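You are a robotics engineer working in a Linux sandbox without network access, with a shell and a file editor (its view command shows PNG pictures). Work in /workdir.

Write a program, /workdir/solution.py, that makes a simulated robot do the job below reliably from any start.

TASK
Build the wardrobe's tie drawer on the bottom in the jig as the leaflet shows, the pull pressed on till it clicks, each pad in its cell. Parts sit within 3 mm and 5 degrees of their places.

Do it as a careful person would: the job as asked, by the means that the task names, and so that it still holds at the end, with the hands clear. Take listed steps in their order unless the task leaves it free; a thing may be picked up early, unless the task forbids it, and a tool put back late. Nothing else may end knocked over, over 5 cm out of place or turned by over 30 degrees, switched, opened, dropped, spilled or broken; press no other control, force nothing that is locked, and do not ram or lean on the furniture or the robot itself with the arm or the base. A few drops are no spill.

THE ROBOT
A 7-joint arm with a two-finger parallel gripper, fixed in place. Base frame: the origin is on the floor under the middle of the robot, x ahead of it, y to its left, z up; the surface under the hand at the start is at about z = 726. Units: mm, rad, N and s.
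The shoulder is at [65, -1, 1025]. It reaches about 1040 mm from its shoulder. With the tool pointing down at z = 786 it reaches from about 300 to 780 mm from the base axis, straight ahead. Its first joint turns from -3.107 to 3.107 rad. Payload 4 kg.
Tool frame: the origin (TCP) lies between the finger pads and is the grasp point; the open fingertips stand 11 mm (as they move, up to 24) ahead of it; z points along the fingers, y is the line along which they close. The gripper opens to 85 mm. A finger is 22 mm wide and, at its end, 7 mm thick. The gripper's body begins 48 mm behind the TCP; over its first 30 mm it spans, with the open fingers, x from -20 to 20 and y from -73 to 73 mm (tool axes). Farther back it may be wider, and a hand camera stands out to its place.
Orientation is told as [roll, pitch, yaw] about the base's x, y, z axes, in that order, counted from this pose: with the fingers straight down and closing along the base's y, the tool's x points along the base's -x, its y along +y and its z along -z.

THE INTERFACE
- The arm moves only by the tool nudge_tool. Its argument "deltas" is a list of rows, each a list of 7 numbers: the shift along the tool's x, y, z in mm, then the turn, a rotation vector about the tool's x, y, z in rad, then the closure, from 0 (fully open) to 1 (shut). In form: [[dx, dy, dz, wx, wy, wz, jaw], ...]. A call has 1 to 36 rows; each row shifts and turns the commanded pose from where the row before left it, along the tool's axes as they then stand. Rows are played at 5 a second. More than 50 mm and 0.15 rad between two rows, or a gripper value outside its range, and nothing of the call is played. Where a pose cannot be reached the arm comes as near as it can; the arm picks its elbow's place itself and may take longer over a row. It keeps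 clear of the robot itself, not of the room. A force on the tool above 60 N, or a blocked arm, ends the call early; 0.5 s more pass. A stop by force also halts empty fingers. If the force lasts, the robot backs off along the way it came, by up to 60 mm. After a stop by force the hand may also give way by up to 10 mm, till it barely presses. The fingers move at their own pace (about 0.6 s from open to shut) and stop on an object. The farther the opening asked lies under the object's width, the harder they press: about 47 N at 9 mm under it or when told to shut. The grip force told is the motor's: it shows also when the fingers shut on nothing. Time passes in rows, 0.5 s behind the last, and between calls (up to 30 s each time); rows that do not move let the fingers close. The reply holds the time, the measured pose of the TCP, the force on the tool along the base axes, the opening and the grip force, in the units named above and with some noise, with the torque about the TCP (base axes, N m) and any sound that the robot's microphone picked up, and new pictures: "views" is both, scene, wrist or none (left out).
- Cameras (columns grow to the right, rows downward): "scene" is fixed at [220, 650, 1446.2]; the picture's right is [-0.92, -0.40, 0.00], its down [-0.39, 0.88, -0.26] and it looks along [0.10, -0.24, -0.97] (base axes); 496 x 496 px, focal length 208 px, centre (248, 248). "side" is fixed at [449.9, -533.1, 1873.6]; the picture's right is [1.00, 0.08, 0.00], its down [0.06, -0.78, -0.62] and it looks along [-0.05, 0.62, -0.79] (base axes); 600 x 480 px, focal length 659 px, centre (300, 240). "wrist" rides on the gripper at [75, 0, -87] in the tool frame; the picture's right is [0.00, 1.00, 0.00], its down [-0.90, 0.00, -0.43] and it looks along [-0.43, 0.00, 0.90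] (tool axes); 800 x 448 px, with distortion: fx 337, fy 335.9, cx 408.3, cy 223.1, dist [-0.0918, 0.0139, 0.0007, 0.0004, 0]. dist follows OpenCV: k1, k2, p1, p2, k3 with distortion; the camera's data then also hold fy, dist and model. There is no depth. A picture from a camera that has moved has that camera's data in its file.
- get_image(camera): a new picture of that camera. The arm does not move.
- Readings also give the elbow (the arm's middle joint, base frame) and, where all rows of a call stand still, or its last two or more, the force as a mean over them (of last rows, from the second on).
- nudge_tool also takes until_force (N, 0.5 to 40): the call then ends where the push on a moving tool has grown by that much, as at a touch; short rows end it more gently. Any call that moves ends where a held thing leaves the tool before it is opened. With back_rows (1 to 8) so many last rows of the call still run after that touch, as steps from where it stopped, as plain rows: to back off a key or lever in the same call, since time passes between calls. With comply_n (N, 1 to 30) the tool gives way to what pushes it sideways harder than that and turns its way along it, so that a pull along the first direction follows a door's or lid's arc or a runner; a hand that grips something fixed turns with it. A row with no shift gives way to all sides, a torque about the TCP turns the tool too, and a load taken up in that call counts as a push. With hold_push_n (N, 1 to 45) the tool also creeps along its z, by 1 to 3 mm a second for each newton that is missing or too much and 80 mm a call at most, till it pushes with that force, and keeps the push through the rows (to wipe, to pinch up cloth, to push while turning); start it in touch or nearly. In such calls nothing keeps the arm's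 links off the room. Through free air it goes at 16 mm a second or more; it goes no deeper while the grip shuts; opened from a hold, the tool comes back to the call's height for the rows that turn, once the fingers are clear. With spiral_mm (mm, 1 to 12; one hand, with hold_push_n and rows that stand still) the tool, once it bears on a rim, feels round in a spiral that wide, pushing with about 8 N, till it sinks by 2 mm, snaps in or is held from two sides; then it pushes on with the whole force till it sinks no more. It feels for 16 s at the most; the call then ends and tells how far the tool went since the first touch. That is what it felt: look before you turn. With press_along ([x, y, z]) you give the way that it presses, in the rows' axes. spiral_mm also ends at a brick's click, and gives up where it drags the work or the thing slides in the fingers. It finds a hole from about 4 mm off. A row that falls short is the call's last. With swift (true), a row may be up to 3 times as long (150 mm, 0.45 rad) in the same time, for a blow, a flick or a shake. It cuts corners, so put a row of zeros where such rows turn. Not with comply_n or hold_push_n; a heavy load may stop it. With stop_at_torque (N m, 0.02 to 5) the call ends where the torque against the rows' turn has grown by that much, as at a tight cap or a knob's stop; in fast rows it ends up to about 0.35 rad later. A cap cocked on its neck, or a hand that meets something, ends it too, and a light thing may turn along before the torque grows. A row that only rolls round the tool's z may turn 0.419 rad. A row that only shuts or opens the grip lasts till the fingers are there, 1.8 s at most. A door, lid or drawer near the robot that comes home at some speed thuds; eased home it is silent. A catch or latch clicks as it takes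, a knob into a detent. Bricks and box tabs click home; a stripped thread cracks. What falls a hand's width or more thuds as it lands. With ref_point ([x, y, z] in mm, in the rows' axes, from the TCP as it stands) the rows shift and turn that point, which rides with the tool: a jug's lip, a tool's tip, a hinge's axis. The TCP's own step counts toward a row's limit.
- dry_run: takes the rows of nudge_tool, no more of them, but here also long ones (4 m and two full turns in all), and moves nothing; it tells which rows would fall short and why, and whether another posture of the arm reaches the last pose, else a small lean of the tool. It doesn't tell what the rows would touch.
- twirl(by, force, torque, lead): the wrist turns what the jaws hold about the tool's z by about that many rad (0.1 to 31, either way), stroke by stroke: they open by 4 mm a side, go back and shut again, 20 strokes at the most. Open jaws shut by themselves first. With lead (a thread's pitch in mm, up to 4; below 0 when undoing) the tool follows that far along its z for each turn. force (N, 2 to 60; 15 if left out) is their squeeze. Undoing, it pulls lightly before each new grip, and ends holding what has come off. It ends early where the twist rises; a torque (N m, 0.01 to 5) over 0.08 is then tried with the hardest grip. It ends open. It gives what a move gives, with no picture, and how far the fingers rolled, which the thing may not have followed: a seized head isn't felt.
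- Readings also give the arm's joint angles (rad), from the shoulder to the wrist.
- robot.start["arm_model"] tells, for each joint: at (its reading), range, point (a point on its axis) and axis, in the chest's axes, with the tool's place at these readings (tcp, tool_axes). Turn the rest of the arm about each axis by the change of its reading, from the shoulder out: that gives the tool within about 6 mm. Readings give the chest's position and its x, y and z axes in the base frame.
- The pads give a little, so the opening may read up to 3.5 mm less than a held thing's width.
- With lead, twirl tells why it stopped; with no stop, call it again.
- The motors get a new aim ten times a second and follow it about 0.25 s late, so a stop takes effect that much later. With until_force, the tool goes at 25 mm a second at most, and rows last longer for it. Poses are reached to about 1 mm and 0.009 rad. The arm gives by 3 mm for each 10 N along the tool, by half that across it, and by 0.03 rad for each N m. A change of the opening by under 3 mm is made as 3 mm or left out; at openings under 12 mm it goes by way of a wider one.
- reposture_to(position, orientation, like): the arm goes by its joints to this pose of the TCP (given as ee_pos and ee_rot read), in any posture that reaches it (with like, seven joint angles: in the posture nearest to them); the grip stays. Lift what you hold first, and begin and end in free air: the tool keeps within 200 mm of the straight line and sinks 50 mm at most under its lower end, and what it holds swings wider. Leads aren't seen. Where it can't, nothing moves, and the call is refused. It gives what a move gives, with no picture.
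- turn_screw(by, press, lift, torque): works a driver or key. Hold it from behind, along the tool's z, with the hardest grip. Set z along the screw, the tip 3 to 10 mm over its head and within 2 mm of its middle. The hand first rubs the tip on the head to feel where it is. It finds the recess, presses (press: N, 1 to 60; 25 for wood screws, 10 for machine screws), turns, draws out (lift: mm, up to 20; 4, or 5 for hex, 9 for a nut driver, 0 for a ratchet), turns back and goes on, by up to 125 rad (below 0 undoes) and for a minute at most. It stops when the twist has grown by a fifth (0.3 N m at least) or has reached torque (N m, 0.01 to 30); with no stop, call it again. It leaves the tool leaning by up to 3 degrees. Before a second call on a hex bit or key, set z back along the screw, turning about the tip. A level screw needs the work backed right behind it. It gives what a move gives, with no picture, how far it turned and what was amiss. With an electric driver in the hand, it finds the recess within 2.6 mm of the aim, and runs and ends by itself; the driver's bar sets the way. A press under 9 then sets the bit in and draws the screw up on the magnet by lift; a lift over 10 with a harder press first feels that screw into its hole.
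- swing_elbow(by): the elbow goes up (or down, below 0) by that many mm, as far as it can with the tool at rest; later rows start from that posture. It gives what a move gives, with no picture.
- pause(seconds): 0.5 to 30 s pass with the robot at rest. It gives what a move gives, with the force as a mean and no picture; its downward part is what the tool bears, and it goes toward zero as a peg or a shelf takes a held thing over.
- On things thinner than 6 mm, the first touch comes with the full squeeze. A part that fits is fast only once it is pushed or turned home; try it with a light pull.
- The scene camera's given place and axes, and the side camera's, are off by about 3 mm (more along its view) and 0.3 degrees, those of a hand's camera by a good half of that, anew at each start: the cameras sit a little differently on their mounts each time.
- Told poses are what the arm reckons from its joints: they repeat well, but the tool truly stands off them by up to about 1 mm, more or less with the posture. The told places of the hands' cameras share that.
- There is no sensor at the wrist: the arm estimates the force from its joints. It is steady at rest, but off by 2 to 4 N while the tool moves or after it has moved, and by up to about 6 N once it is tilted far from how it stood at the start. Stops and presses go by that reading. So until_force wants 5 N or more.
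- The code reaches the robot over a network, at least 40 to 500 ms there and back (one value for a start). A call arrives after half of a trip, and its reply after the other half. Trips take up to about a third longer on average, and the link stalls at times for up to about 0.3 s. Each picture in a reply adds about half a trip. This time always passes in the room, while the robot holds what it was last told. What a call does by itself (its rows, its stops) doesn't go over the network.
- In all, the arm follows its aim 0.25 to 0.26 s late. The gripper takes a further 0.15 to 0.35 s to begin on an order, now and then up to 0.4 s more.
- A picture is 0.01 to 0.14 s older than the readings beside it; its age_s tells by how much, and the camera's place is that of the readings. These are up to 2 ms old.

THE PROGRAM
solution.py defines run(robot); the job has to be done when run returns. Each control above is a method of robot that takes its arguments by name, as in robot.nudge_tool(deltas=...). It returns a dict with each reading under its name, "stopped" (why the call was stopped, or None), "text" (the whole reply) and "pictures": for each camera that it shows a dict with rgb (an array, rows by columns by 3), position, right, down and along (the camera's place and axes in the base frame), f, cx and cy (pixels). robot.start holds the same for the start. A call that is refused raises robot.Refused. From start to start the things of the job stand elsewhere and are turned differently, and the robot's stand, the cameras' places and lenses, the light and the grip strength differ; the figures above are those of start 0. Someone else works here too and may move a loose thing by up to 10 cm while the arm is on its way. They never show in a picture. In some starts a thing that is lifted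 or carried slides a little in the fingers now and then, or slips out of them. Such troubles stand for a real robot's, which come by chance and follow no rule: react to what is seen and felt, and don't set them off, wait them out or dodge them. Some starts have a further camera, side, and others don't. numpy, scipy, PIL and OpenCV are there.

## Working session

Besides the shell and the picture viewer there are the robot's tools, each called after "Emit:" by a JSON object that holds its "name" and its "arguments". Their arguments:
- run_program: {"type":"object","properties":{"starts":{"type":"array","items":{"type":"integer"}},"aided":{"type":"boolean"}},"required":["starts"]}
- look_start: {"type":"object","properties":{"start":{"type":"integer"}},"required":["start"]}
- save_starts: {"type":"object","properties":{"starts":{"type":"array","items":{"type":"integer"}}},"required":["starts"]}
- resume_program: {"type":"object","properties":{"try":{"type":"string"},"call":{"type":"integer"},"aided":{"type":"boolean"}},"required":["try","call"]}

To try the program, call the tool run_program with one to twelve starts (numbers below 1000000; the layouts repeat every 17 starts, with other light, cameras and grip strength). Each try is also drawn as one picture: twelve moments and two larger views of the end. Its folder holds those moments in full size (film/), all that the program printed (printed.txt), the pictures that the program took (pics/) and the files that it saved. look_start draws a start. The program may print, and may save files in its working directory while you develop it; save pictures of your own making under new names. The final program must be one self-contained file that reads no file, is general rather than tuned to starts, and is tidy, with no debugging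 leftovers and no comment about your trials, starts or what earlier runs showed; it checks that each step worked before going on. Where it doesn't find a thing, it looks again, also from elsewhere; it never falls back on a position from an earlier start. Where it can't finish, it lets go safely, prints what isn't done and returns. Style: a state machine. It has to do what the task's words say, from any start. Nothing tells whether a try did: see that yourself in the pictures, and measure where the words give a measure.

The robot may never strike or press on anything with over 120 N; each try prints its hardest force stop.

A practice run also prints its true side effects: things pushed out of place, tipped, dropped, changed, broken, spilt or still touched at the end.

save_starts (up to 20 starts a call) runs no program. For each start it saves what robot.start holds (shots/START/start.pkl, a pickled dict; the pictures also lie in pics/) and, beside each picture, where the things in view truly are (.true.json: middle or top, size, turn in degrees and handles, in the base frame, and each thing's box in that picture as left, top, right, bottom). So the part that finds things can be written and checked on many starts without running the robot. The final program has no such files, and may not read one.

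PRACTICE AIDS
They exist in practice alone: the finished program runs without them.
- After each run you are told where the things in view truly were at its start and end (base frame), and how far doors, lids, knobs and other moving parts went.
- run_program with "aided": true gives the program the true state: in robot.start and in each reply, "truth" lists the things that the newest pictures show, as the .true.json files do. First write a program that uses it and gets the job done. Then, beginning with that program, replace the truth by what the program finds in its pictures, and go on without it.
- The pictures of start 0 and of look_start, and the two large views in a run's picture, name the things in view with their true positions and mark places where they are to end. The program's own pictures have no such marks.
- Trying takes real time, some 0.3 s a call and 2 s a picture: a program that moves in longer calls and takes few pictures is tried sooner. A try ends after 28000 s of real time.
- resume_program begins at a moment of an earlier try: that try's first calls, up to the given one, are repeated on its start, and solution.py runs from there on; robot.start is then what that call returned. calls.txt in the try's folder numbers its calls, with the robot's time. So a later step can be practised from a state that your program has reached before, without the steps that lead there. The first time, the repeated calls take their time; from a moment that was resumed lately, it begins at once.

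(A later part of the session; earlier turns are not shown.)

View /workdir/runs/038_start200/film.png

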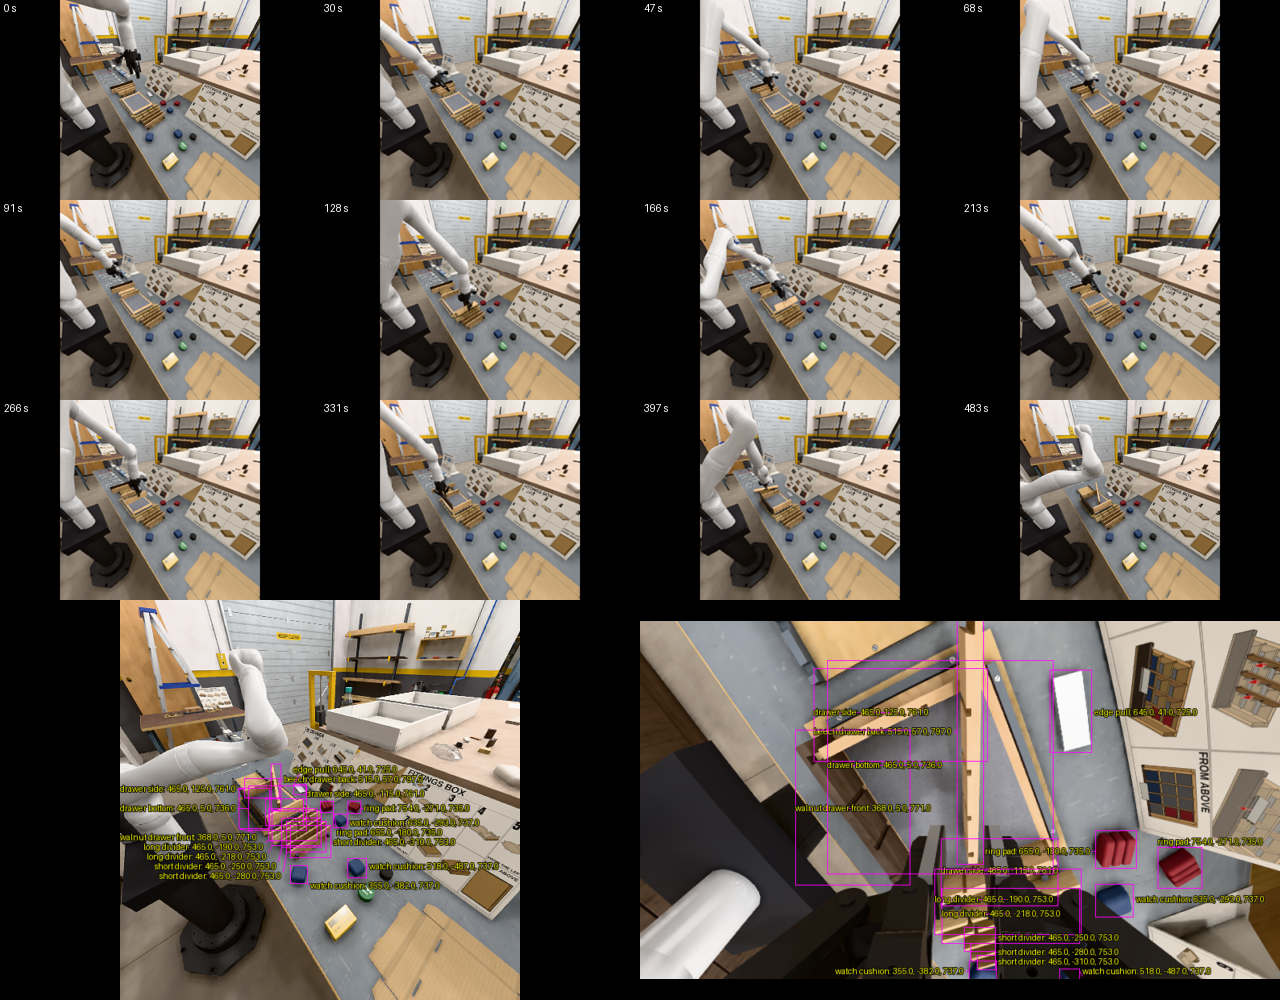

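```bash
cd /workdir && ls && cmp solution.py final_038.py && wc -l src/*.py solution.py && cat src/e_job.py
```

```text
an.py
an4.py
an5.py
an6.py
dv.py
ex1.py
ex2.py
ex3.py
ex4.py
ex5.py
ex6.py
ex7.py
final.py
final_025.py
final_031.py
final_037.py
final_038.py
geo1.py
geo2.py
lib0.py
m2.py
mk.sh
mkfall.py
mkres.py
mock.py
mont.py
pics
runs
sc.py
shots
show.py
solution.py
src
src_012
src_013b
src_017
src_020
src_022
src_023
src_024
src_025
src_029pre
src_031
src_037
src_038
src_old
start0
t1.py
t2.py
t3.py
t4.py
t5.py
t6.py
t7.py
t8.py
tmp
vis0.py
    95 src/a_base.py
   186 src/b_vision.py
   237 src/c_jig.py
   467 src/c_parts.py
   219 src/d_arm.py
   659 src/e_job.py
    74 src/e_test.py
    93 src/z_dev.py
  1829 solution.py
  3859 total
# ---------------------------------------------------------------- the job

CLEARANCE = 84.0    # things are carried this high, over the drawer and the racks
AISLE = 130.0       # up to this y the hand is clear of the leaflets however it is turned
PATIENCE = 16       # so many troubles with one part end the job
TIME_LIMIT = 3600.0
NUDGE = 1.6         # a pad that lies farther than this from the middle of its cell is drawn there
LOOKOUTS = [(480, 200), (480, -150), (250, 450), (200, -450)]       # base frame
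SURVEY = [(-200, 150), (120, 190), (380, 220), (430, -30), (200, -120), (-250, -100), (-450, 60)]
CALIBRATION = [((-140, 30, 190), 0), ((-160, -30, 240), 0), ((-40, 110, 170), -90), ((40, 130, 230), -90),
               ((140, 30, 190), 180), ((160, -30, 240), 180)]
PECKS = [(0, 0, 0), (0, 0.8, -0.8), (0, -0.8, 0.8), (1.5, 0, 0), (-1.5, 0, 0), (0, 1.5, 1.5), (0, -1.5, -1.5)]


class Job:
    """The state machine: each state is a method that returns the next one."""

    def __init__(self, robot):
        self.arm = Arm(robot)
        self.todo, self.built = kit(), []
        self.grip = None        # the tool in the axes of the part, as chosen
        self.held = None        # the part in the tool's axes, while it is held
        self.seen = None        # the same, as the last picture in the fingers had it
        self.width = 0.0        # how wide it is where it is held
        self.upright = True     # whether it can be put back from that grip
        self.target = None      # where the held part is to go
        self.room = None        # what stands around the part that is to be picked
        self.suspects = []      # places where the part may lie fallen
        self.misses = []        # tool poses in which the fallen part was not got
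        self.drags = []         # where it lay when it was drawn, and which way
        self.felt = False       # whether the fingertips have felt the part at home
        self.survey = SURVEY
        self.troubles = self.pecks = self.nudges = 0

    def run(self):
        state = self.find_jig
        while state:
            exhausted = self.troubles >= PATIENCE or self.arm.reply["clock"] > TIME_LIMIT
            if exhausted and state in (self.approach, self.search, self.find_fallen, self.salvage):
                state = self.finish
            NOTE('##', state.__name__, self.todo and self.part.name)
            try:
                if self.arm.wound and state in (self.approach, self.salvage, self.put_back, self.set_down):
                    self.unwind()
                state = state()
            except (Trouble, self.arm.robot.Refused) as trouble:
                print(f"{self.part.name if self.todo else 'drawer'}: {trouble}")
                NOTE('TROUBLE', trouble)
                self.troubles += 1
                if self.room:
                    state = self.recover
                if not self.todo or self.troubles >= PATIENCE + 3:
                    state = None
        print("Not done: " + ", ".join(part.name for part in self.todo) if self.todo else "The drawer is built.")

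    # ------------------------------------------------------------ helpers

    @property
    def part(self):
        return self.todo[0]

    def others(self):
        """The other parts whose places are known."""
        own = self.part.pose.p if self.part.pose else np.inf
        return self.built + [part for part in self.todo[1:] if part.pose and np.linalg.norm(part.pose.p - own) > 8]

    def blocks(self):
        return [part.block for part in self.others()]

    def passing(self, tool, held):
        """The tool raised, if need be, so that it and what it holds pass over the work."""
        points = np.vstack([hand_points(self.arm.gap)] + ([held(self.part.corners)] if held else []))
        return raised(tool, max(0, CLEARANCE - tool(points)[:, 2].min()))

    def route(self, goal):
        """Waypoints to goal that lead over the work and keep out of the leaflets."""
        start, end = (self.passing(pose, self.held) for pose in (self.arm.aim, goal))
        off = start.inverse @ end
        if np.linalg.norm((goal.p - start.p)[:2]) < 15 and Rotation.from_matrix(off.R).magnitude() < 0.2:
            return [goal]
        aisle = [Frame((pose.p[0], min(pose.p[1], AISLE), pose.p[2]), pose.R) for pose in (start, end)]
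        return [start, aisle[0], *self.arm.detour(*aisle), aisle[1], end, goal]

    def look_at(self, point, distance, aside=(0, 0)):
        """A picture from as nearly above the point as the arm and the leaflets allow, or None."""
        yaw = self.arm.easy_yaw(point)
        point = point + spin(yaw) @ [*aside, 0]
        for tilt in np.array([25, 15, 35, 5, 45, -5, 55]) * DEG:
            slant = tilt - 25 * DEG
            tool = viewpoint(point + distance * (UP * np.cos(slant) + heading(yaw) * np.sin(slant)), yaw, tilt)
            if self.arm.reaches(tool) and Room([]).overlap(tool, 85, 0).max() < -20:
                return self.arm.look(*self.route(tool), gap=85)
        return None

    def unwind(self):
        """Brings the arm back to its plain posture, high over the drawer."""
        arm, point = self.arm, np.array([0, -20, 330])
        arm.move(self.passing(arm.aim, self.held), stride=6)
        arm.move(at_height(arm.aim, point[2]))
        NOTE('UNWIND', arm.reply['joint angles'])
        arm.reposture(tool_frame(point, arm.easy_yaw(point)))

    def overview(self):
        return self.look_at(np.array([0, -30, 0]), 280)

    def seek(self, part):
        """Looks for a standing part where it was last seen, then round the bench from where the last search ended.
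        Returns the picture that shows it, or None; then it has noted where something like it lies."""
        self.suspects = [pose.p for pose in (part.pose, part.store) if pose][:1]
        for spot in [tuple(place[:2]) for place in self.suspects] + self.survey:
            if spot in self.survey:
                self.survey = [*self.survey[self.survey.index(spot):], *self.survey[:self.survey.index(spot)]]
            view = self.look_at(np.array([*spot, BENCH]), 290)
            guesses = [guess for guess in part.search(view) if np.isfinite(ground(guess.p))] if view else []
            for guess in sorted(guesses, key=lambda guess: np.linalg.norm(guess.p[:2] - spot)):
                close = self.look_at(guess.p, 240)
                for again in part.search(close) if close else []:
                    if np.linalg.norm(again.p - guess.p) < 60:
                        pose = part.measure(close, part.grounded(close, again))
                        if pose:
                            part.pose = pose
                            return close
                        if all(np.linalg.norm((again.p - place)[:2]) > 100 for place in self.suspects):
                            self.suspects.append(again.p)
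        return None

    def landing(self, held):
        """The handiest way to put the part home as it is held: its cost, placement and fall."""
        part, room, ways = self.part, Room([part.block for part in self.built]), [(np.inf, None, 0)]
        for home in part.alike(part.home):
            tool = home @ held.inverse
            fall = max(0, room.overlap(tool, part.size[1] + 6, 1).max() + 2) if isinstance(part, Pad) else 0
            if self.arm.reaches(tool, self.passing(tool, held)):
                ways.append((fall / 4 + self.arm.strain(tool), home, fall))
        return min(ways, key=lambda way: way[0])

    def taking(self):
        """The best way to take the fallen part, with its cost."""
        arm, ways = self.arm, []
        for take in self.part.takes():
            way_in = [take.tool.moved([0, 0, -back, 0, 0, 0]) for back in (0, 8, 25, 60)]
            stations = [(tool, take.gap) for tool in way_in] + [(take.tool, take.width)]
            crowding = max(self.room.overlap(tool, gap, 1).max() for tool, gap in stations)
            missed = sum(np.linalg.norm(take.tool((0, 0, -40)) - tool((0, 0, -40))) < 14 for tool in self.misses)
            ways.append((3 * max(0, crowding) + arm.strain(take.tool) / 12 + 8 * missed - take.merit, take, way_in[-1]))
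        best = np.inf, None
        for cost, take, above in sorted(ways, key=lambda way: way[0]):
            if cost < best[0] and arm.reaches(take.tool, above, raised(take.tool, 90)):
                cost += 0 if take.upright else self.laying(take.held, take.gap)[0]
                best = min(best, (cost, take), key=lambda way: way[0])
        return best

    def laying(self, held, gap):
        """The handiest way to lay down a part that is held as it fell: its cost and the tool's pose.
        It is best laid crosswise to the arm, which can then lean to either of its ends."""
        ways = []
        for tool, cost in self.part.layings(held):
            cost += 3 * max(0, self.room.overlap(tool, gap, 0).max() - 2) + self.arm.strain(tool) / 10
            ways.append((cost + 2 * abs(heading(self.arm.easy_yaw(tool.p)) @ (tool @ held).R[:, 0]), tool))
        reached = (way for way in sorted(ways, key=lambda way: way[0]) if self.arm.reaches(way[1], raised(way[1], 90)))
        return next(reached, (np.inf, None))

    def fitted(self, home):
        """Home, shifted as the parts that it joins are shifted from theirs."""
        shifts = np.zeros((2, 3))
        for shift, point in zip(shifts, home([(-self.part.joint, 0, 0), (self.part.joint, 0, 0)])):
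            for mate in self.built:
                if mate.block.covers(point, 3):
                    shift += home.R.T @ (mate.pose(mate.home.inverse(point)) - point)
        NOTE('mates', shifts.round(2).tolist())
        return self.offset(home, shifts[:, 0].mean(), *(shifts[:, 1] - self.part.outward))

    def offset(self, pose, along, first, second):
        """Pose shifted lengthwise, and sideways at the part's first and second joint."""
        return pose @ Frame.level(along, (first + second) / 2, 0, (second - first) / (2 * self.part.joint))

    def holding(self):
        return self.arm.reply["grasp_force"] > 2 and -4 < self.arm.opening - self.width < 2.5

    def let_go(self, gap):
        if self.held is not None:
            self.part.left, self.held = self.arm.tool @ self.held, None
        self.arm.grip(gap)
        self.arm.go(self.arm.aim.moved([0, 0, -30, 0, 0, 0]), stride=15)

    def study_grip(self, view, rest):
        """Measures how the part sits in the fingers while it still rests on the ground."""
        part = self.part
        fit, shares = part.fit(view, rest, (1, 0.5, 0.1, 0, 0, 0.3), (5, 3, 2))
        NOTE('gripped', fmt(rest.inverse @ fit), shares.round(2))
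        rest = fit if shares.min() > 0.5 else rest
        if isinstance(part, Pull) and part.channel_side(view, rest) < 0:
            about = Frame(R=spin(np.pi))
            rest, part.pose, self.grip = rest @ about, part.pose @ about, about @ self.grip
        unroll = [0, 0, 0, -(self.grip @ view.tool.inverse @ rest).R[2, 1], 0, 0]
        self.held, self.seen = (view.tool.inverse @ pose.moved(unroll) for pose in (rest, part.follow(view, rest) or rest))

    def watch(self, view):
        """Follows the part if it has slid in the fingers; gripped in its middle, it slides straight down."""
        part, before = self.part, view.tool @ self.seen
        now = part.follow(view, before)
        change = before.inverse @ (now or before)
        if abs(change.p[2]) > 1.8 or abs(change.R[2, 0]) > 1.3 * DEG:
            if not part.grip_at and abs(change.R[2, 0]) < 1.3 * DEG:
                change = Frame(change.p * UP)
            NOTE('SLID', fmt(change))
            self.held, self.seen = self.held @ change, self.seen @ change
        off = self.grip @ self.held
        if now is None or abs(off.R[2, 0]) > 8 * DEG or off.p[2] < min(-6, 8 - part.depth):
            raise Trouble("it has slid too far in the fingers")

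    def carry(self, tool, **options):
        self.arm.go(*self.route(tool), rest=1, **options)
        if not self.holding():
            raise Trouble("it slipped out of the fingers")

    def touch_top(self, point, yaw, above=16):
        """Feels down with the shut fingertips on to a point, with the hand leaning if it has to."""
        for lean in np.radians((0, 15, 30, 38, 44, 50)):
            R = tool_frame(point, yaw, heading(self.arm.easy_yaw(point) + np.pi / 2) * lean).R
            tool = Frame(point - R[:, 2] * fingertip(0) + UP * 11 * np.sin(lean), R)
            if self.arm.reaches(tool, self.passing(tool, None)):
                self.arm.go(*self.route(raised(tool, above)), gap=0, rest=2)
                self.arm.lower(tool.p[2] - 5, 6, stride=4)
                return
        raise Trouble("it cannot be reached")

    def drag(self, point, shift, yaw, turn=0.0):
        """Draws a thing along by the fingertips on its top."""
        self.touch_top(point, yaw, max(16, 70 - point[2]))
        down = raised(self.arm.aim, -3)
        self.arm.move(down, Frame(down.p + shift, spin(turn) @ down.R), stride=3, rest=1)
        self.arm.go(raised(self.arm.aim, 30), stride=8)

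    def try_again(self, why):
        """Lifts the part out of its joints for another go."""
        self.arm.go(self.passing(self.arm.aim, self.held), stride=6)
        self.pecks += 1
        if self.pecks % len(PECKS) == 0:
            self.troubles += 2
            raise Trouble(why)
        return self.check_grip

    # ------------------------------------------------------------ states: finding things

    def find_jig(self):
        arm = self.arm
        arm.go(at_height(arm.aim, max(arm.aim.p[2], 1090)), gap=85)
        for x, y in LOOKOUTS:
            arm.reposture(viewpoint((x, y, 1170), np.arctan2(y, x) + np.pi, 15 * DEG))
            jig = find_jig(arm.look())
            if jig:
                arm.work_in(jig)
                return self.calibrate
        print("The jig is nowhere to be seen.")
        return None

    def calibrate(self):
        arm = self.arm
        poses = [viewpoint(eye, yaw * DEG) for eye, yaw in CALIBRATION]
        jig, eye, share = calibrate([arm.look(pose) for pose in poses if arm.reaches(pose)] + [self.overview()], arm.eye)
        NOTE('jig', fmt(arm.work @ jig), fmt(arm.eye.inverse @ eye), share)
        if share < 0.6:
            print("The jig cannot be measured.")
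            return None
        arm.work_in(jig)
< truncated lines 335-434 >
... rest
        if not isinstance(part, Pad):
            self.study_grip(arm.view(), rest)
        NOTE('held', fmt(self.grip @ self.held))
        arm.go(raised(arm.aim, 24), stride=8)
        return self.lay_pad if isinstance(part, Pad) else self.check_grip

    # ------------------------------------------------------------ states: building

    def check_grip(self):
        """Holds the part over the felt, against which it shows well, and measures how it sits."""
        arm, part = self.arm, self.part
        home = self.landing(self.held)[1]
        if home is None:
            raise Trouble("it cannot be put home from this grip")
        self.target = self.fitted(home)
        tool = self.passing(home @ self.grip, self.held)
        tool.p[:2] += 25 * heading(yaw_and_lean(tool.R)[0])[:2] - home.p[:2] / 4
        self.carry(tool, picture=True)
        view = arm.view()
        self.watch(view)
        fit, shares = part.fit(view, view.tool @ self.held, (0.1, 0.5, 0, 0, 0, 0.3), (3, 2))
        NOTE('checked', fmt((view.tool @ self.held).inverse @ fit), shares.round(2), fmt(self.grip @ self.held))
        if shares[1] > 0.5:
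            self.held = view.tool.inverse @ fit
        arm.go(self.passing(self.target @ self.held.inverse, self.held))
        return self.enter

    def enter(self):
        """Feels the part into its joints. Where it catches it is wiggled, or else lifted for another go."""
        arm, part = self.arm, self.part
        tool = self.offset(self.target, *PECK(self)) @ self.held.inverse
        over = raised(tool, part.entry[0] + 6)
        arm.clicked = False
        arm.go(raised(over, min(18, arm.aim.p[2] - over.p[2])), stride=15)
        if not arm.lower(over.p[2], 9):
            return self.try_again("it meets the work too early")
        arm.settle(over, self.held(part.foot))
        NOTE('lined', fmt(self.target.inverse @ arm.tool @ self.held @ Frame(part.foot)))
        free, wiggles = arm.give, [1.6, 2.4, 2.0]
        for _ in range(20):
            if arm.aim.p[2] < tool.p[2] + part.entry[1] + 1:
                break
            arm.move(raised(arm.aim, -2))
            while arm.caught(free):
                NOTE('CAUGHT', round(arm.aim.p[2] - tool.p[2], 1), (arm.give - free).round(2))
                if wiggles:
                    arm.wiggle(wiggles.pop(0), 1.2 if abs(arm.give[0] - free[0]) < 2.5 else 0)
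                elif part.outward and arm.tool.p[2] < tool.p[2] + part.entry[0] - 4.5:
                    return self.seat        # it is deep in its dovetails, and would lift the sides if it were drawn out
                else:
                    return self.try_again("it does not enter its joints")
        if not self.holding():
            raise Trouble("it slipped out of the fingers")
        return self.press_pull if isinstance(part, Pull) else self.seat

    def seat(self):
        """Pushes the panel down until a firm push takes it no further."""
        arm, part = self.arm, self.part
        home = (self.target @ self.held.inverse).p[2]
        arm.lower(home, 15, stride=5)
        for _ in range(6):
            if arm.press(28) < 1 or arm.tool.p[2] < home - 2:
                break
        proud = arm.tool.p[2] - home
        NOTE('SEATED', fmt(self.target.inverse @ arm.tool @ self.held))
        if proud > min(part.entry[0] / 2, 10):
            return self.try_again("it does not go home")
        self.let_go(part.gap)
        return self.push_home if abs(proud) > 1.3 else self.inspect

    def push_home(self):
        """Presses on the panel's top near both ends with the fingertips, and feels how high it stands."""
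        arm, part = self.arm, self.part
        for force in (30, 45):
            proud = []
            for point in self.target([(-0.72 * part.joint, 0, 0), (0.72 * part.joint, 0, 0)]):
                easy = arm.easy_yaw(point)
                self.touch_top(point, easy + wrap(self.target.yaw + np.pi / 2 - easy, np.pi))
                arm.press(force)
                proud.append(arm.tool.p[2] - fingertip(0) - point[2])
                arm.go(raised(arm.aim, 20), stride=15)
            NOTE('PROUD', np.round(proud, 2))
            self.felt = np.abs(proud).max() < 1.6
            if self.felt:
                return self.inspect
        part.pose = raised(self.target, np.mean(proud))
        raise Trouble("it does not sit at its height")

    def press_pull(self):
        """Presses the pull till it clicks: in the grip, then harder with the fingertips on its top."""
        arm, part = self.arm, self.part
        arm.lower((self.target @ self.held.inverse).p[2], 8, stride=3)
        arm.press(24)
        NOTE('SEATED', fmt(self.target.inverse @ arm.tool @ self.held), arm.clicked)
        self.let_go(part.gap)
        if not arm.clicked:
            self.touch_top(self.target((0, part.CHANNEL, 0)), yaw_and_lean(arm.aim.R)[0])
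            for force in (30, 42, 52, 58):
                if not arm.clicked:
                    arm.press(force)
            part.pose = at_height(self.target, arm.tool.p[2] - fingertip(0))
            arm.go(raised(arm.aim, 30), stride=15)
        if not arm.clicked:
            raise Trouble("it does not click")
        self.felt = True
        return self.inspect

    def lay_pad(self):
        """Lowers the pad into its cell as far as the fingers clear the walls, and lets it go."""
        arm, part = self.arm, self.part
        _, self.target, fall = self.landing(self.held)
        if self.target is None:
            raise Trouble("it cannot be put home from this grip")
        tool = self.target @ self.held.inverse
        self.carry(raised(tool, 72))
        arm.settle(raised(tool, 72), self.held(part.middle))
        arm.lower(tool.p[2] + fall, 7, stride=5)
        NOTE('fall', round(fall, 1), fmt(self.target.inverse @ arm.tool @ self.held))
        if arm.tool.p[2] > tool.p[2] + fall + 3 or not self.holding():
            self.suspects = [self.target.p]
            raise Trouble("it does not enter its cell")
        self.let_go(part.size[1] + 5)
        return self.inspect

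    def inspect(self):
        """Looks whether the part sits in its place, and notes how."""
        part = self.part
        view = self.look_at(part.home.p, 185) if isinstance(part, Pad) else self.overview()
        part.home = min(part.alike(part.home), key=lambda home: abs(wrap(home.yaw - self.target.yaw)))
        for wall in self.built[:4] * (len(self.built) < 6):
            wall.pose = wall.in_place(view) or wall.home
        part.pose = part.in_place(view) or (part.home if self.felt else None)
        if part.pose is None and isinstance(part, Panel):
            return self.push_home
        if part.pose is None:
            self.suspects = [part.home.p]
            raise Trouble("it is not seen in its place")
        NOTE('SITS', (part.pose.p - part.home.p).round(2), round(wrap(part.pose.yaw - part.home.yaw) / DEG, 1))
        off = part.home.inverse @ part.pose
        if isinstance(part, Pad) and (np.linalg.norm(off.p[:2]) > NUDGE or abs(off.yaw) > 3 * DEG) and self.nudges < 4:
            return self.nudge_pad
        self.built.append(self.todo.pop(0))
        return self.next_part

    def nudge_pad(self):
        """Draws the pad to the middle of its cell with the fingertips on its top."""
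        arm, part = self.arm, self.part
        self.nudges += 1
        shift = (part.home.p - part.pose.p) * [1, 1, 0]
        easy = arm.easy_yaw(part.pose.p)
        self.drag(part.pose.p - 6 * unit(shift), 1.1 * shift, easy + wrap(-easy, np.pi), wrap(part.home.yaw - part.pose.yaw))
        return self.inspect

    # ------------------------------------------------------------ states: setting things right

    def recover(self):
        """Decides how to go on after a trouble."""
        arm, part = self.arm, self.part
        arm.move(rest=1)
        fell_back = False
        if self.held is not None and self.holding():
            if self.troubles < PATIENCE + 2:
                return self.put_back if self.upright else self.set_down
        elif self.held is not None:
            NOTE('DROP', fmt(arm.tool @ self.held))
            place = (arm.tool @ self.held).p
            fell_back = not self.suspects and part.pose.tilt < DEG and np.linalg.norm((part.pose.p - place)[:2]) < 40
            self.suspects = [place]
        self.let_go(max(arm.gap, arm.opening + 6))
        if self.suspects and not fell_back:
            return self.find_fallen
        return self.approach if part.pose else self.search

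    def put_back(self):
        """Stands the held part where it came from, to grip it afresh."""
        arm, part = self.arm, self.part
        arm.go(self.passing(arm.aim, self.held), stride=6)
        stores = [part.store, part.store @ Frame(R=spin(np.pi))]
        part.pose = min(stores, key=lambda store: arm.strain(store @ self.held.inverse))
        tool = part.pose @ self.held.inverse
        arm.go(*self.route(raised(tool, 40)))
        arm.lower(tool.p[2] - 12, 8, stride=5)
        touch = arm.tool.p[2]
        for radius in (2, 3.5) * isinstance(part, Panel):       # it may stand on the comb, beside its slot
            if arm.tool.p[2] > touch - 4:
                arm.wiggle(radius, 2)
                arm.lower(tool.p[2] - 12, 8, stride=5)
        arm.press(12)
        NOTE('PUT', round(touch - tool.p[2], 1), round(arm.tool.p[2] - tool.p[2], 1))
        self.let_go(part.gap)
        if self.suspects:
            return self.find_fallen
        self.suspects = [part.pose.p]
        return self.approach

    def level_pad(self):
        """Feels the top of a pad that fell into a cell. If it is wedged there it is rolled flat."""
        arm, part, pose = self.arm, self.part, self.part.pose
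        top = np.array([*pose(part.middle)[:2], part.home.p[2]])
        easy = arm.easy_yaw(top)
        yaw = easy + wrap(-easy, np.pi)
        self.touch_top(top, yaw, 36)
        proud = arm.tool.p[2] - fingertip(0) - top[2]
        NOTE('LEVEL', round(proud, 1), fmt(pose))
        arm.go(raised(arm.aim, 30), stride=8)
        if abs(proud) < 4:
            return self.inspect
        if proud > 0 and (pose.tilt > 75 * DEG or self.troubles > PATIENCE / 3):
            return self.salvage
        self.suspects, self.troubles = [top], self.troubles + 1
        if proud > 0:
            facing = heading(np.arctan2(pose.R[1, 2], pose.R[0, 2]))
            way = facing * np.copysign(1, facing @ (part.home.p - top) - 8 * np.cos(pose.tilt))
            self.drag(top + proud * UP - 7 * way, 25 * way, yaw)
        return self.find_fallen

    def salvage(self):
        """Takes a fallen part as it lies."""
        arm, part = self.arm, self.part
        self.suspects = [part.pose.p]
        cost, take = self.taking()
        if cost > 15 + 15 * self.nudges - 10 * len(self.misses):
            return self.draw_clear
        NOTE('SALVAGE', round(cost, 1), take.width, round(take.gap), fmt(part.pose), fmt(take.tool), take.held.p.round())
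        self.width, self.upright, self.misses = take.width, take.upright, [*self.misses, take.tool]
        arm.go(*self.route(take.tool.moved([0, 0, -60, 0, 0, 0])), gap=take.gap)
        thin = take.depth < 11 and not take.upright and not isinstance(part, Pad)       # then it feels for the ground
        if not arm.move(take.tool.moved([0, 0, 7 * thin, 0, 0, 0]), stride=6, until_force=7):
            advance = fingertip(take.width) - fingertip(take.gap)
            arm.move(*(arm.aim.moved([0, 0, -back, 0, 0, 0]) for back in (advance + 6, advance + 0.3)))
        arm.grip(0)
        if arm.opening < (25 if isinstance(part, Pad) else take.width - 4):
            arm.grip(take.gap)
            raise Trouble("the fingers did not get it")
        self.held = Frame(arm.tool.inverse(take.tool.p) * [1, 0, 1]) @ take.held
        arm.move(raised(arm.aim, 36), stride=4)
        if isinstance(part, Pad):
            self.width = max(arm.opening, 25)
        self.carry(self.passing(arm.aim, self.held), stride=12)
        self.suspects, self.misses, self.drags, self.nudges = [], [], [], 0
        return self.put_back if take.upright else self.set_down

    def draw_clear(self):
        """Draws a fallen part by its top, or pushes it by an end, away from what is in the fingers' way."""
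        part, pose, ways = self.part, self.part.pose, []
        body = pose(np.array(list(product(np.linspace(-0.5, 0.5, 41), (-0.5, 0, 0.5), (0, -0.5, -1)))) * part.size)
        middle, easy = pose(part.middle), self.arm.easy_yaw(pose.p)
        failed = [travel for place, travel in self.drags if np.linalg.norm(place - middle) < 8]
        for end, k in [*product([0], range(8)), (-1, 0), (1, 4)]:
            way = heading(pose.yaw + k * np.pi / 4)
            shift, travel, point, cost = 22 * way, 22 * way, middle + UP * part.extent(UP), 15 * len(failed)
            if end:
                shift, travel = 45 * way, 54 * way
                point = pose(part.middle + (end * (part.size[0] / 2 + part.tail), 0, 0)) - 17 * way + 5 * UP
                cost = 3 + 200 * (self.room.heights(point[None], 12)[0] > point[2] - 6)
            sunk = [np.maximum(0, self.room.heights(body + share * shift, 0) - body[:, 2] - 3).sum() for share in (0, 0.5, 1)]
            part.pose = Frame(pose.p + shift, pose.R)
            cost += min(self.taking()[0], 200) + min(max(sunk) - sunk[0], 150)
            ways.append((cost + 200 * sum(np.linalg.norm(travel - tried) < 20 for tried in failed), point, travel))
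        part.pose, (_, point, travel) = pose, min(ways, key=lambda way: way[0])
        NOTE('CLEAR', [round(float(way[0])) for way in ways], travel.round())
        self.drags.append((middle, travel))
        self.nudges, self.troubles = self.nudges + 1, self.troubles + 1
        self.drag(point, travel, easy + wrap(pose.yaw + np.pi / 2 - easy, np.pi))
        return self.find_fallen

    def set_down(self):
        """Lays the part down where it can be taken in a better way."""
        arm, part = self.arm, self.part
        tool = self.laying(self.held, self.width + 16)[1]
        if tool is None:
            raise Trouble("it cannot be laid down from this grip")
        self.carry(raised(tool, 25))
        arm.lower(tool.p[2] - 8, 7, stride=5)
        self.suspects, part.pose = [(tool @ self.held)(part.middle)], None
        self.let_go(self.width + 16)
        self.troubles += 1
        return self.find_fallen

    def finish(self):
        """Takes the hand clear of the work and looks whether the light walls and dividers still stand."""
        unseen = [part for part in self.built if isinstance(part, Panel) and not part.dark]
        for x in (0, 80, -80):
            view = self.look_at(np.array([x, -30, 0]), 280)
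            unseen = [part for part in unseen if not (view and part.in_place(view))]
            if not unseen:
                break
        self.todo += unseen
        return None


def run(robot):
    Job(robot).run()
```

```bash
cd /workdir && cat src/d_arm.py
```

```text
# ---------------------------------------------------------------- the arm

STIFFNESS = 2.5     # N for each mm that the tool is held back along its z
EASY_RADIUS = 510.0


class Trouble(Exception):
    """A step did not work out; the message says how."""


class Linkage:
    """The arm's kinematics, to tell what it reaches and to choose a plain elbow-up posture."""

    def __init__(self, start):
        model = start["arm_model"]
        self.chest = Frame(start["chest position"], np.array(start["chest axes"]).T)
        self.rest, self.limits = np.array(model["at"]), np.array(model["range"])
        self.points, self.axes = np.array(model["point"]), np.array(model["axis"], float)
        self.axes /= np.linalg.norm(self.axes, axis=1, keepdims=True)
        self.tool = Frame(model["tcp"], np.array(model["tool_axes"]).T)

    def forward(self, joints):
        link, points, axes = self.chest, [], []
        for point, axis, R in zip(self.points, self.axes,
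                                  rotation(self.axes * (joints - self.rest)[:, None])):
            points.append(link(point))
            axes.append(link.R @ axis)
            link = link @ Frame(point - R @ point, R)
        tool = link @ self.tool
        return tool, np.hstack([np.cross(axes, tool.p - points) / 300, axes]).T

    def posture(self, goal):
        """Joint angles that put the tool at goal (base frame) with some margin, or None."""
        bearing = np.arctan2(goal.p[1], goal.p[0] - self.points[0, 0])
        joints = np.array([bearing, 0.6, 0, 1.5, 0, 1.0, wrap(yaw_and_lean(goal.R)[0] - bearing - np.pi)])
        free = [0, 1, 3, 4, 5, 6]
        for _ in range(25):
            tool, slope = self.forward(joints)
            miss = np.r_[(goal.p - tool.p) / 300, Rotation.from_matrix(goal.R @ tool.R.T).as_rotvec()]
            if np.abs(miss).max() < 1e-3:
                clear = np.all(np.abs(joints - self.limits.mean(1)) < np.ptp(self.limits, axis=1) / 2 - 0.08)
                return joints if clear and joints[3] > 0.33 and joints[5] > 0.2 else None
            slope = slope[:, free]
            joints[free] += np.clip(np.linalg.solve(slope.T @ slope + 1e-4 * np.eye(6), slope.T @ miss), -0.4, 0.4)
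        return None


class Arm:
    """Moves the hand to poses in the work frame, and takes pictures."""

    def __init__(self, robot):
        self.robot, self.reply = robot, robot.start
        self.linkage = Linkage(robot.start)
        self.work = Frame()
        self.aim, self.gap = self.tool, self.opening
        self.clicked = False
        picture = robot.start["pictures"]["wrist"]
        u, _, vt = np.linalg.svd(np.array([picture[axis] for axis in ("right", "down", "along")]).T)
        self.eye = Frame(CAMERA_IN_TOOL, self.tool.R.T @ u @ vt)

    @property
    def tool(self):
        R = Rotation.from_euler("xyz", self.reply["ee_rot"]).as_matrix() @ FINGERS_DOWN
        return self.work.inverse @ Frame(self.reply["ee_pos"], R)

    @property
    def opening(self):
        return self.reply["opening"]

    @property
    def give(self):
        """How far the tool is held up from its aim (mm), and tipped about its closing line (degrees)."""
        return np.array([self.tool.p[2] - self.aim.p[2], (self.aim.inverse @ self.tool).R[2, 0] / DEG])

    @property
    def wound(self):
        """Whether the upper arm has twisted so far that the first joint may run into its end."""
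        return abs(self.reply["joint angles"][2]) > 1.3

    def caught(self, free):
        """Whether the arm gives more than it did in free air; this tells of a touch finer than its force."""
        NOTE('GIVE', (self.give - free).round(2))
        return bool(np.any(np.abs(self.give - free) > (1.5, 0.28)))

    def work_in(self, frame):
        """From now on poses are told in frame."""
        self.aim = frame.inverse @ self.aim
        self.work = self.work @ frame

    def reaches(self, *goals):
        return all(self.linkage.posture(self.work @ goal) is not None for goal in goals)

    def easy_yaw(self, p):
        """The yaw that leaves the last joint in the middle of its range at p."""
        towards = self.work.inverse(self.linkage.points[0]) - p
        return np.arctan2(towards[1], towards[0])

    def strain(self, tool):
        """How awkward a pose is for the wrist."""
        yaw, lean = yaw_and_lean(tool.R)
        return wrap(yaw - self.easy_yaw(tool.p)) ** 2 + 20 * np.linalg.norm(lean) + 100 * abs(tool.R[2, 1])

    def path(self, start, goal, stride):
        """Poses from start to goal that turn the way round that the last joint allows."""
        (yaw0, lean0), (yaw1, lean1) = yaw_and_lean(start.R), yaw_and_lean(goal.R)
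        easy0, easy1 = self.easy_yaw(start.p), self.easy_yaw(goal.p)
        turn = wrap(yaw1 - easy1) + wrap(easy1 - easy0) - wrap(yaw0 - easy0)
        if abs(wrap(turn)) < 0.3:
            turn = wrap(turn)
        count = int(0.999 + max(np.linalg.norm(goal.p - start.p) / stride,
                                (abs(turn) + np.linalg.norm(lean1 - lean0)) / 0.14))
        return [tool_frame(start.p + t * (goal.p - start.p), yaw0 + t * turn, lean0 + t * (lean1 - lean0))
                for t in np.linspace(0, 1, count + 1)]

    def detour(self, start, goal):
        """A waypoint amid the arm's range, if the straight way leads out of that range."""
        poses = self.path(start, goal, 45)
        if self.reaches(*poses[1:-1]):
            return []
        middle = poses[len(poses) // 2]
        radius = np.linalg.norm((self.work(middle.p) - self.linkage.points[0])[:2])
        return [Frame(middle.p + heading(self.easy_yaw(middle.p)) * (radius - EASY_RADIUS), middle.R)]

    def move(self, *goals, gap=None, stride=45, halt=2, rest=0, picture=False, **options):
        """Goes through the goals, halting briefly at each; tells whether nothing stopped it."""
        self.gap = self.gap if gap is None else gap
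        still, rows = [[0] * 6], []
        for goal in goals:
            poses = self.path(self.aim, goal, stride)
            steps = [before.inverse @ after for before, after in zip(poses, poses[1:])]
            leg = [[*step.p, *Rotation.from_matrix(step.R).as_rotvec()] for step in steps]
            rows += (still * halt if rows and leg else []) + leg
            self.aim = goal
        jaw = float(np.clip(1 - self.gap / 85, 0, 1))
        rows = [[*map(float, row), jaw] for row in rows + still * rest or still]
        while rows:
            call, rows = rows[:36], rows[36:]
            views = "wrist" if picture and not rows else "none"
            self.reply = self.robot.nudge_tool(deltas=call, views=views, **options)
            LOG('move', self, options)
            self.clicked |= any(sound in str(self.reply.get("heard")) for sound in ("snap", "click"))
            if self.reply["stopped"]:
                self.aim = self.tool
                return False
        return True

    def go(self, *goals, **options):
        """A move through free air, which has to arrive."""
        for _ in range(3):
            if not self.move(*goals, **options):
                raise Trouble(f"the hand was stopped on its way ({self.reply['stopped']})")
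            off = self.aim.inverse @ self.tool
            if np.linalg.norm(off.p) < 3 and Rotation.from_matrix(off.R).magnitude() < DEG:
                return
            goals, self.aim = [self.aim], self.tool
            if np.linalg.norm(self.reply["wrist_force"]) > 12:
                raise Trouble("the hand met something on its way")
        raise Trouble("the hand did not reach its place")

    def look(self, *goals, **options):
        self.go(*goals, rest=1, picture=True, **options)
        return self.view()

    def view(self):
        """The picture that came with the last move."""
        LOG('view', self, None)
        return View(self.reply["pictures"]["wrist"], self.tool, self.eye, self.opening)

    def settle(self, goal, point):
        """Brings a point that rides with the tool over its place at goal. The arm passes over
        very small steps, so it backs off and comes in again until its readings are close."""
        for attempt in range(2, 12):
            miss = (self.tool(point) - goal(point)) * [1, 1, 0]
            turn = wrap(self.tool.yaw - goal.yaw)
            shifts, turns = np.linalg.norm(miss) > 0.25 + attempt / 50, abs(turn) > (0.07 + attempt / 150) * DEG
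            if not (shifts or turns):
                return
            aim = Frame(self.aim.p - shifts * miss / attempt, spin(-turn * turns / attempt) @ self.aim.R)
            self.move(Frame(aim.p + shifts * np.array([2.5, 2.5, 0]), spin(turns * 1.6 * DEG) @ aim.R), aim)

    def wiggle(self, radius, sink):
        """Goes once round a small level circle and back to its middle, that much lower."""
        middle = raised(self.aim, -sink)
        circle = [Frame(middle.p + radius * heading(middle.yaw + angle), middle.R) for angle in np.arange(10) * np.pi / 4]
        self.move(*circle, middle, halt=0, rest=1)

    def lower(self, z, force, stride=8):
        """Goes straight down to z or to a touch; tells whether it got there."""
        goal = at_height(self.aim, z)
        if self.move(goal, stride=stride, until_force=force):
            return True
        self.aim = at_height(goal, self.tool.p[2])
        return False

    def press(self, force):
        """Pushes straight down with about that force and eases off; returns how far the tool sank."""
        start = self.tool.p[2]
        self.move(at_height(self.aim, start - force / STIFFNESS), stride=4, rest=2)
        sunk = start - self.tool.p[2]
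        self.move(at_height(self.aim, start - sunk), stride=8)
        return sunk

    def grip(self, gap):
        self.move(gap=gap, rest=1)

    def reposture(self, goal):
        target = self.work @ goal
        turn = Rotation.from_matrix(target.R @ FINGERS_DOWN).as_euler("xyz")
        self.reply = self.robot.reposture_to(position=target.p.tolist(), orientation=turn.tolist(),
                                             like=self.linkage.posture(target).tolist())
        self.aim = goal


def viewpoint(eye, yaw, tilt=0.0):
    """The tool pose with the camera at eye; at a tilt of 25 degrees it looks straight down."""
    R = tool_frame(eye, yaw, heading(yaw + np.pi / 2) * tilt).R
    return Frame(np.array(eye, float) - R @ CAMERA_IN_TOOL, R)
```

```bash
cd /workdir && sed -n 236,340p src/e_job.py; ls runs | tail -30
```

```text
        """Lifts the part out of its joints for another go."""
        self.arm.go(self.passing(self.arm.aim, self.held), stride=6)
        self.pecks += 1
        if self.pecks % len(PECKS) == 0:
            self.troubles += 2
            raise Trouble(why)
        return self.check_grip

    # ------------------------------------------------------------ states: finding things

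    def find_jig(self):
        arm = self.arm
        arm.go(at_height(arm.aim, max(arm.aim.p[2], 1090)), gap=85)
        for x, y in LOOKOUTS:
            arm.reposture(viewpoint((x, y, 1170), np.arctan2(y, x) + np.pi, 15 * DEG))
            jig = find_jig(arm.look())
            if jig:
                arm.work_in(jig)
                return self.calibrate
        print("The jig is nowhere to be seen.")
        return None

    def calibrate(self):
        arm = self.arm
        poses = [viewpoint(eye, yaw * DEG) for eye, yaw in CALIBRATION]
        jig, eye, share = calibrate([arm.look(pose) for pose in poses if arm.reaches(pose)] + [self.overview()], arm.eye)
        NOTE('jig', fmt(arm.work @ jig), fmt(arm.eye.inverse @ eye), share)
        if share < 0.6:
            print("The jig cannot be measured.")
            return None
        arm.work_in(jig)
        arm.eye = eye
        return self.find_back

    def find_back(self):
        """The back may stand loose on the bench, which leaves more room in its rack."""
        front, back = self.todo[2:4]
        view = self.look_at(back.pose.p, 240)
        if not (view and back.measure(view, back.pose)):
            self.seek(back)
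            front.trestle = back.trestle
        return self.next_part

    def next_part(self):
        if not self.todo:
            return self.finish
        self.troubles = self.pecks = self.nudges = 0
        self.room, self.suspects, self.misses, self.drags, self.felt = Room(self.blocks()), [], [], [], False
        return self.approach if self.part.pose and self.part.pose is self.part.store else self.search

    def search(self):
        view = self.seek(self.part)
        if view:
            self.room, self.suspects = Room(self.blocks(), view, self.part.block), []
            return self.approach
        self.suspects.insert(0, np.zeros(3))
        self.troubles += 2
        raise Trouble("it does not stand anywhere")

    def find_fallen(self):
        """Looks from several sides at a place where the part may have fallen."""
        part, spot = self.part, np.array([*self.suspects.pop(0)[:2], 0.0])
        views = [self.look_at(spot, 300, aside) for aside in ((20, 0), (75, -100), (75, 100), (-50, 0))]
        views = [view for view in views if view]
        NOTE('FALLEN', spot.round())
        poses = part.locate(views, spot, self.others()) if len(views) > 2 else []
        for twin in self.todo * (isinstance(part, Pad) and len(views) > 0):
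            sunk = [pose for pose in poses if np.all(np.abs(pose(part.middle) - twin.home(part.middle)) < (14, 14, 24))]
            if twin.size == part.size and (sunk or twin.in_place(views[0])):
                self.todo.insert(0, self.todo.pop(self.todo.index(twin)))
                self.target, twin.pose, self.suspects = twin.home, [*sunk, twin.home][0], []
                self.room = Room(self.blocks())
                return self.level_pad
        if not poses:
            return self.find_fallen if self.suspects else self.search
        pose = min(poses, key=lambda pose: np.linalg.norm((pose.p - spot)[:2]) + 500 * part.stands(pose))
        self.suspects = []
        part.pose = part.grounded(views[0], pose) if part.stands(pose) else pose
        self.room = Room(self.blocks())
        return self.approach if part.stands(pose) else self.salvage

    # ------------------------------------------------------------ states: picking

    def approach(self):
        """Brings the open hand over the part, for the best grip, and looks whether it is still there."""
        arm, part, ways = self.arm, self.part, []
        for grip in part.grips():
            tool = part.pose @ grip
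            if arm.reaches(tool, self.passing(tool, grip.inverse), raised(tool, 60)):
                crowding = max(self.room.overlap(Frame(tool.p + shift, tool.R), part.gap, 1).max()
                               for shift in ((0, 0, 0), (0, 0, 60), (0, -40, 60)))
                ways.append((3 * max(0, crowding) + arm.strain(tool) + self.landing(grip.inverse)[0], grip))
        cost, grip = min(ways, key=lambda way: way[0], default=(np.inf, None))
        NOTE('grips', sorted(round(float(way[0]), 1) for way in ways)[:5], fmt(part.pose))
        if np.isinf(cost):
            return self.draw_nearer
        tool = part.pose @ grip
        pose = part.measure(arm.look(*self.route(raised(tool, 60)), gap=part.gap), part.pose)
        if pose is None:
            self.troubles += 1
            return self.find_fallen if self.suspects else self.search
        self.suspects = []
        turn = round(wrap(part.pose.yaw - pose.yaw) / (np.pi / 2)) * np.pi / 2
        part.pose, self.grip = pose, Frame(R=spin(turn)) @ grip
        part.store = part.store if isinstance(part, Panel) else pose
032_start184
033_start180
034_start180
035_start180
036_start165
036_start171
037_start185
037_start186
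037_start187
037_start188
037_start189
037_start190
037_start191
037_start192
037_start193
037_start194
037_start195
037_start196
038_start197
038_start198
038_start199
038_start200
038_start201
038_start202
038_start203
038_start204
038_start205
038_start206
038_start207
038_start208
```

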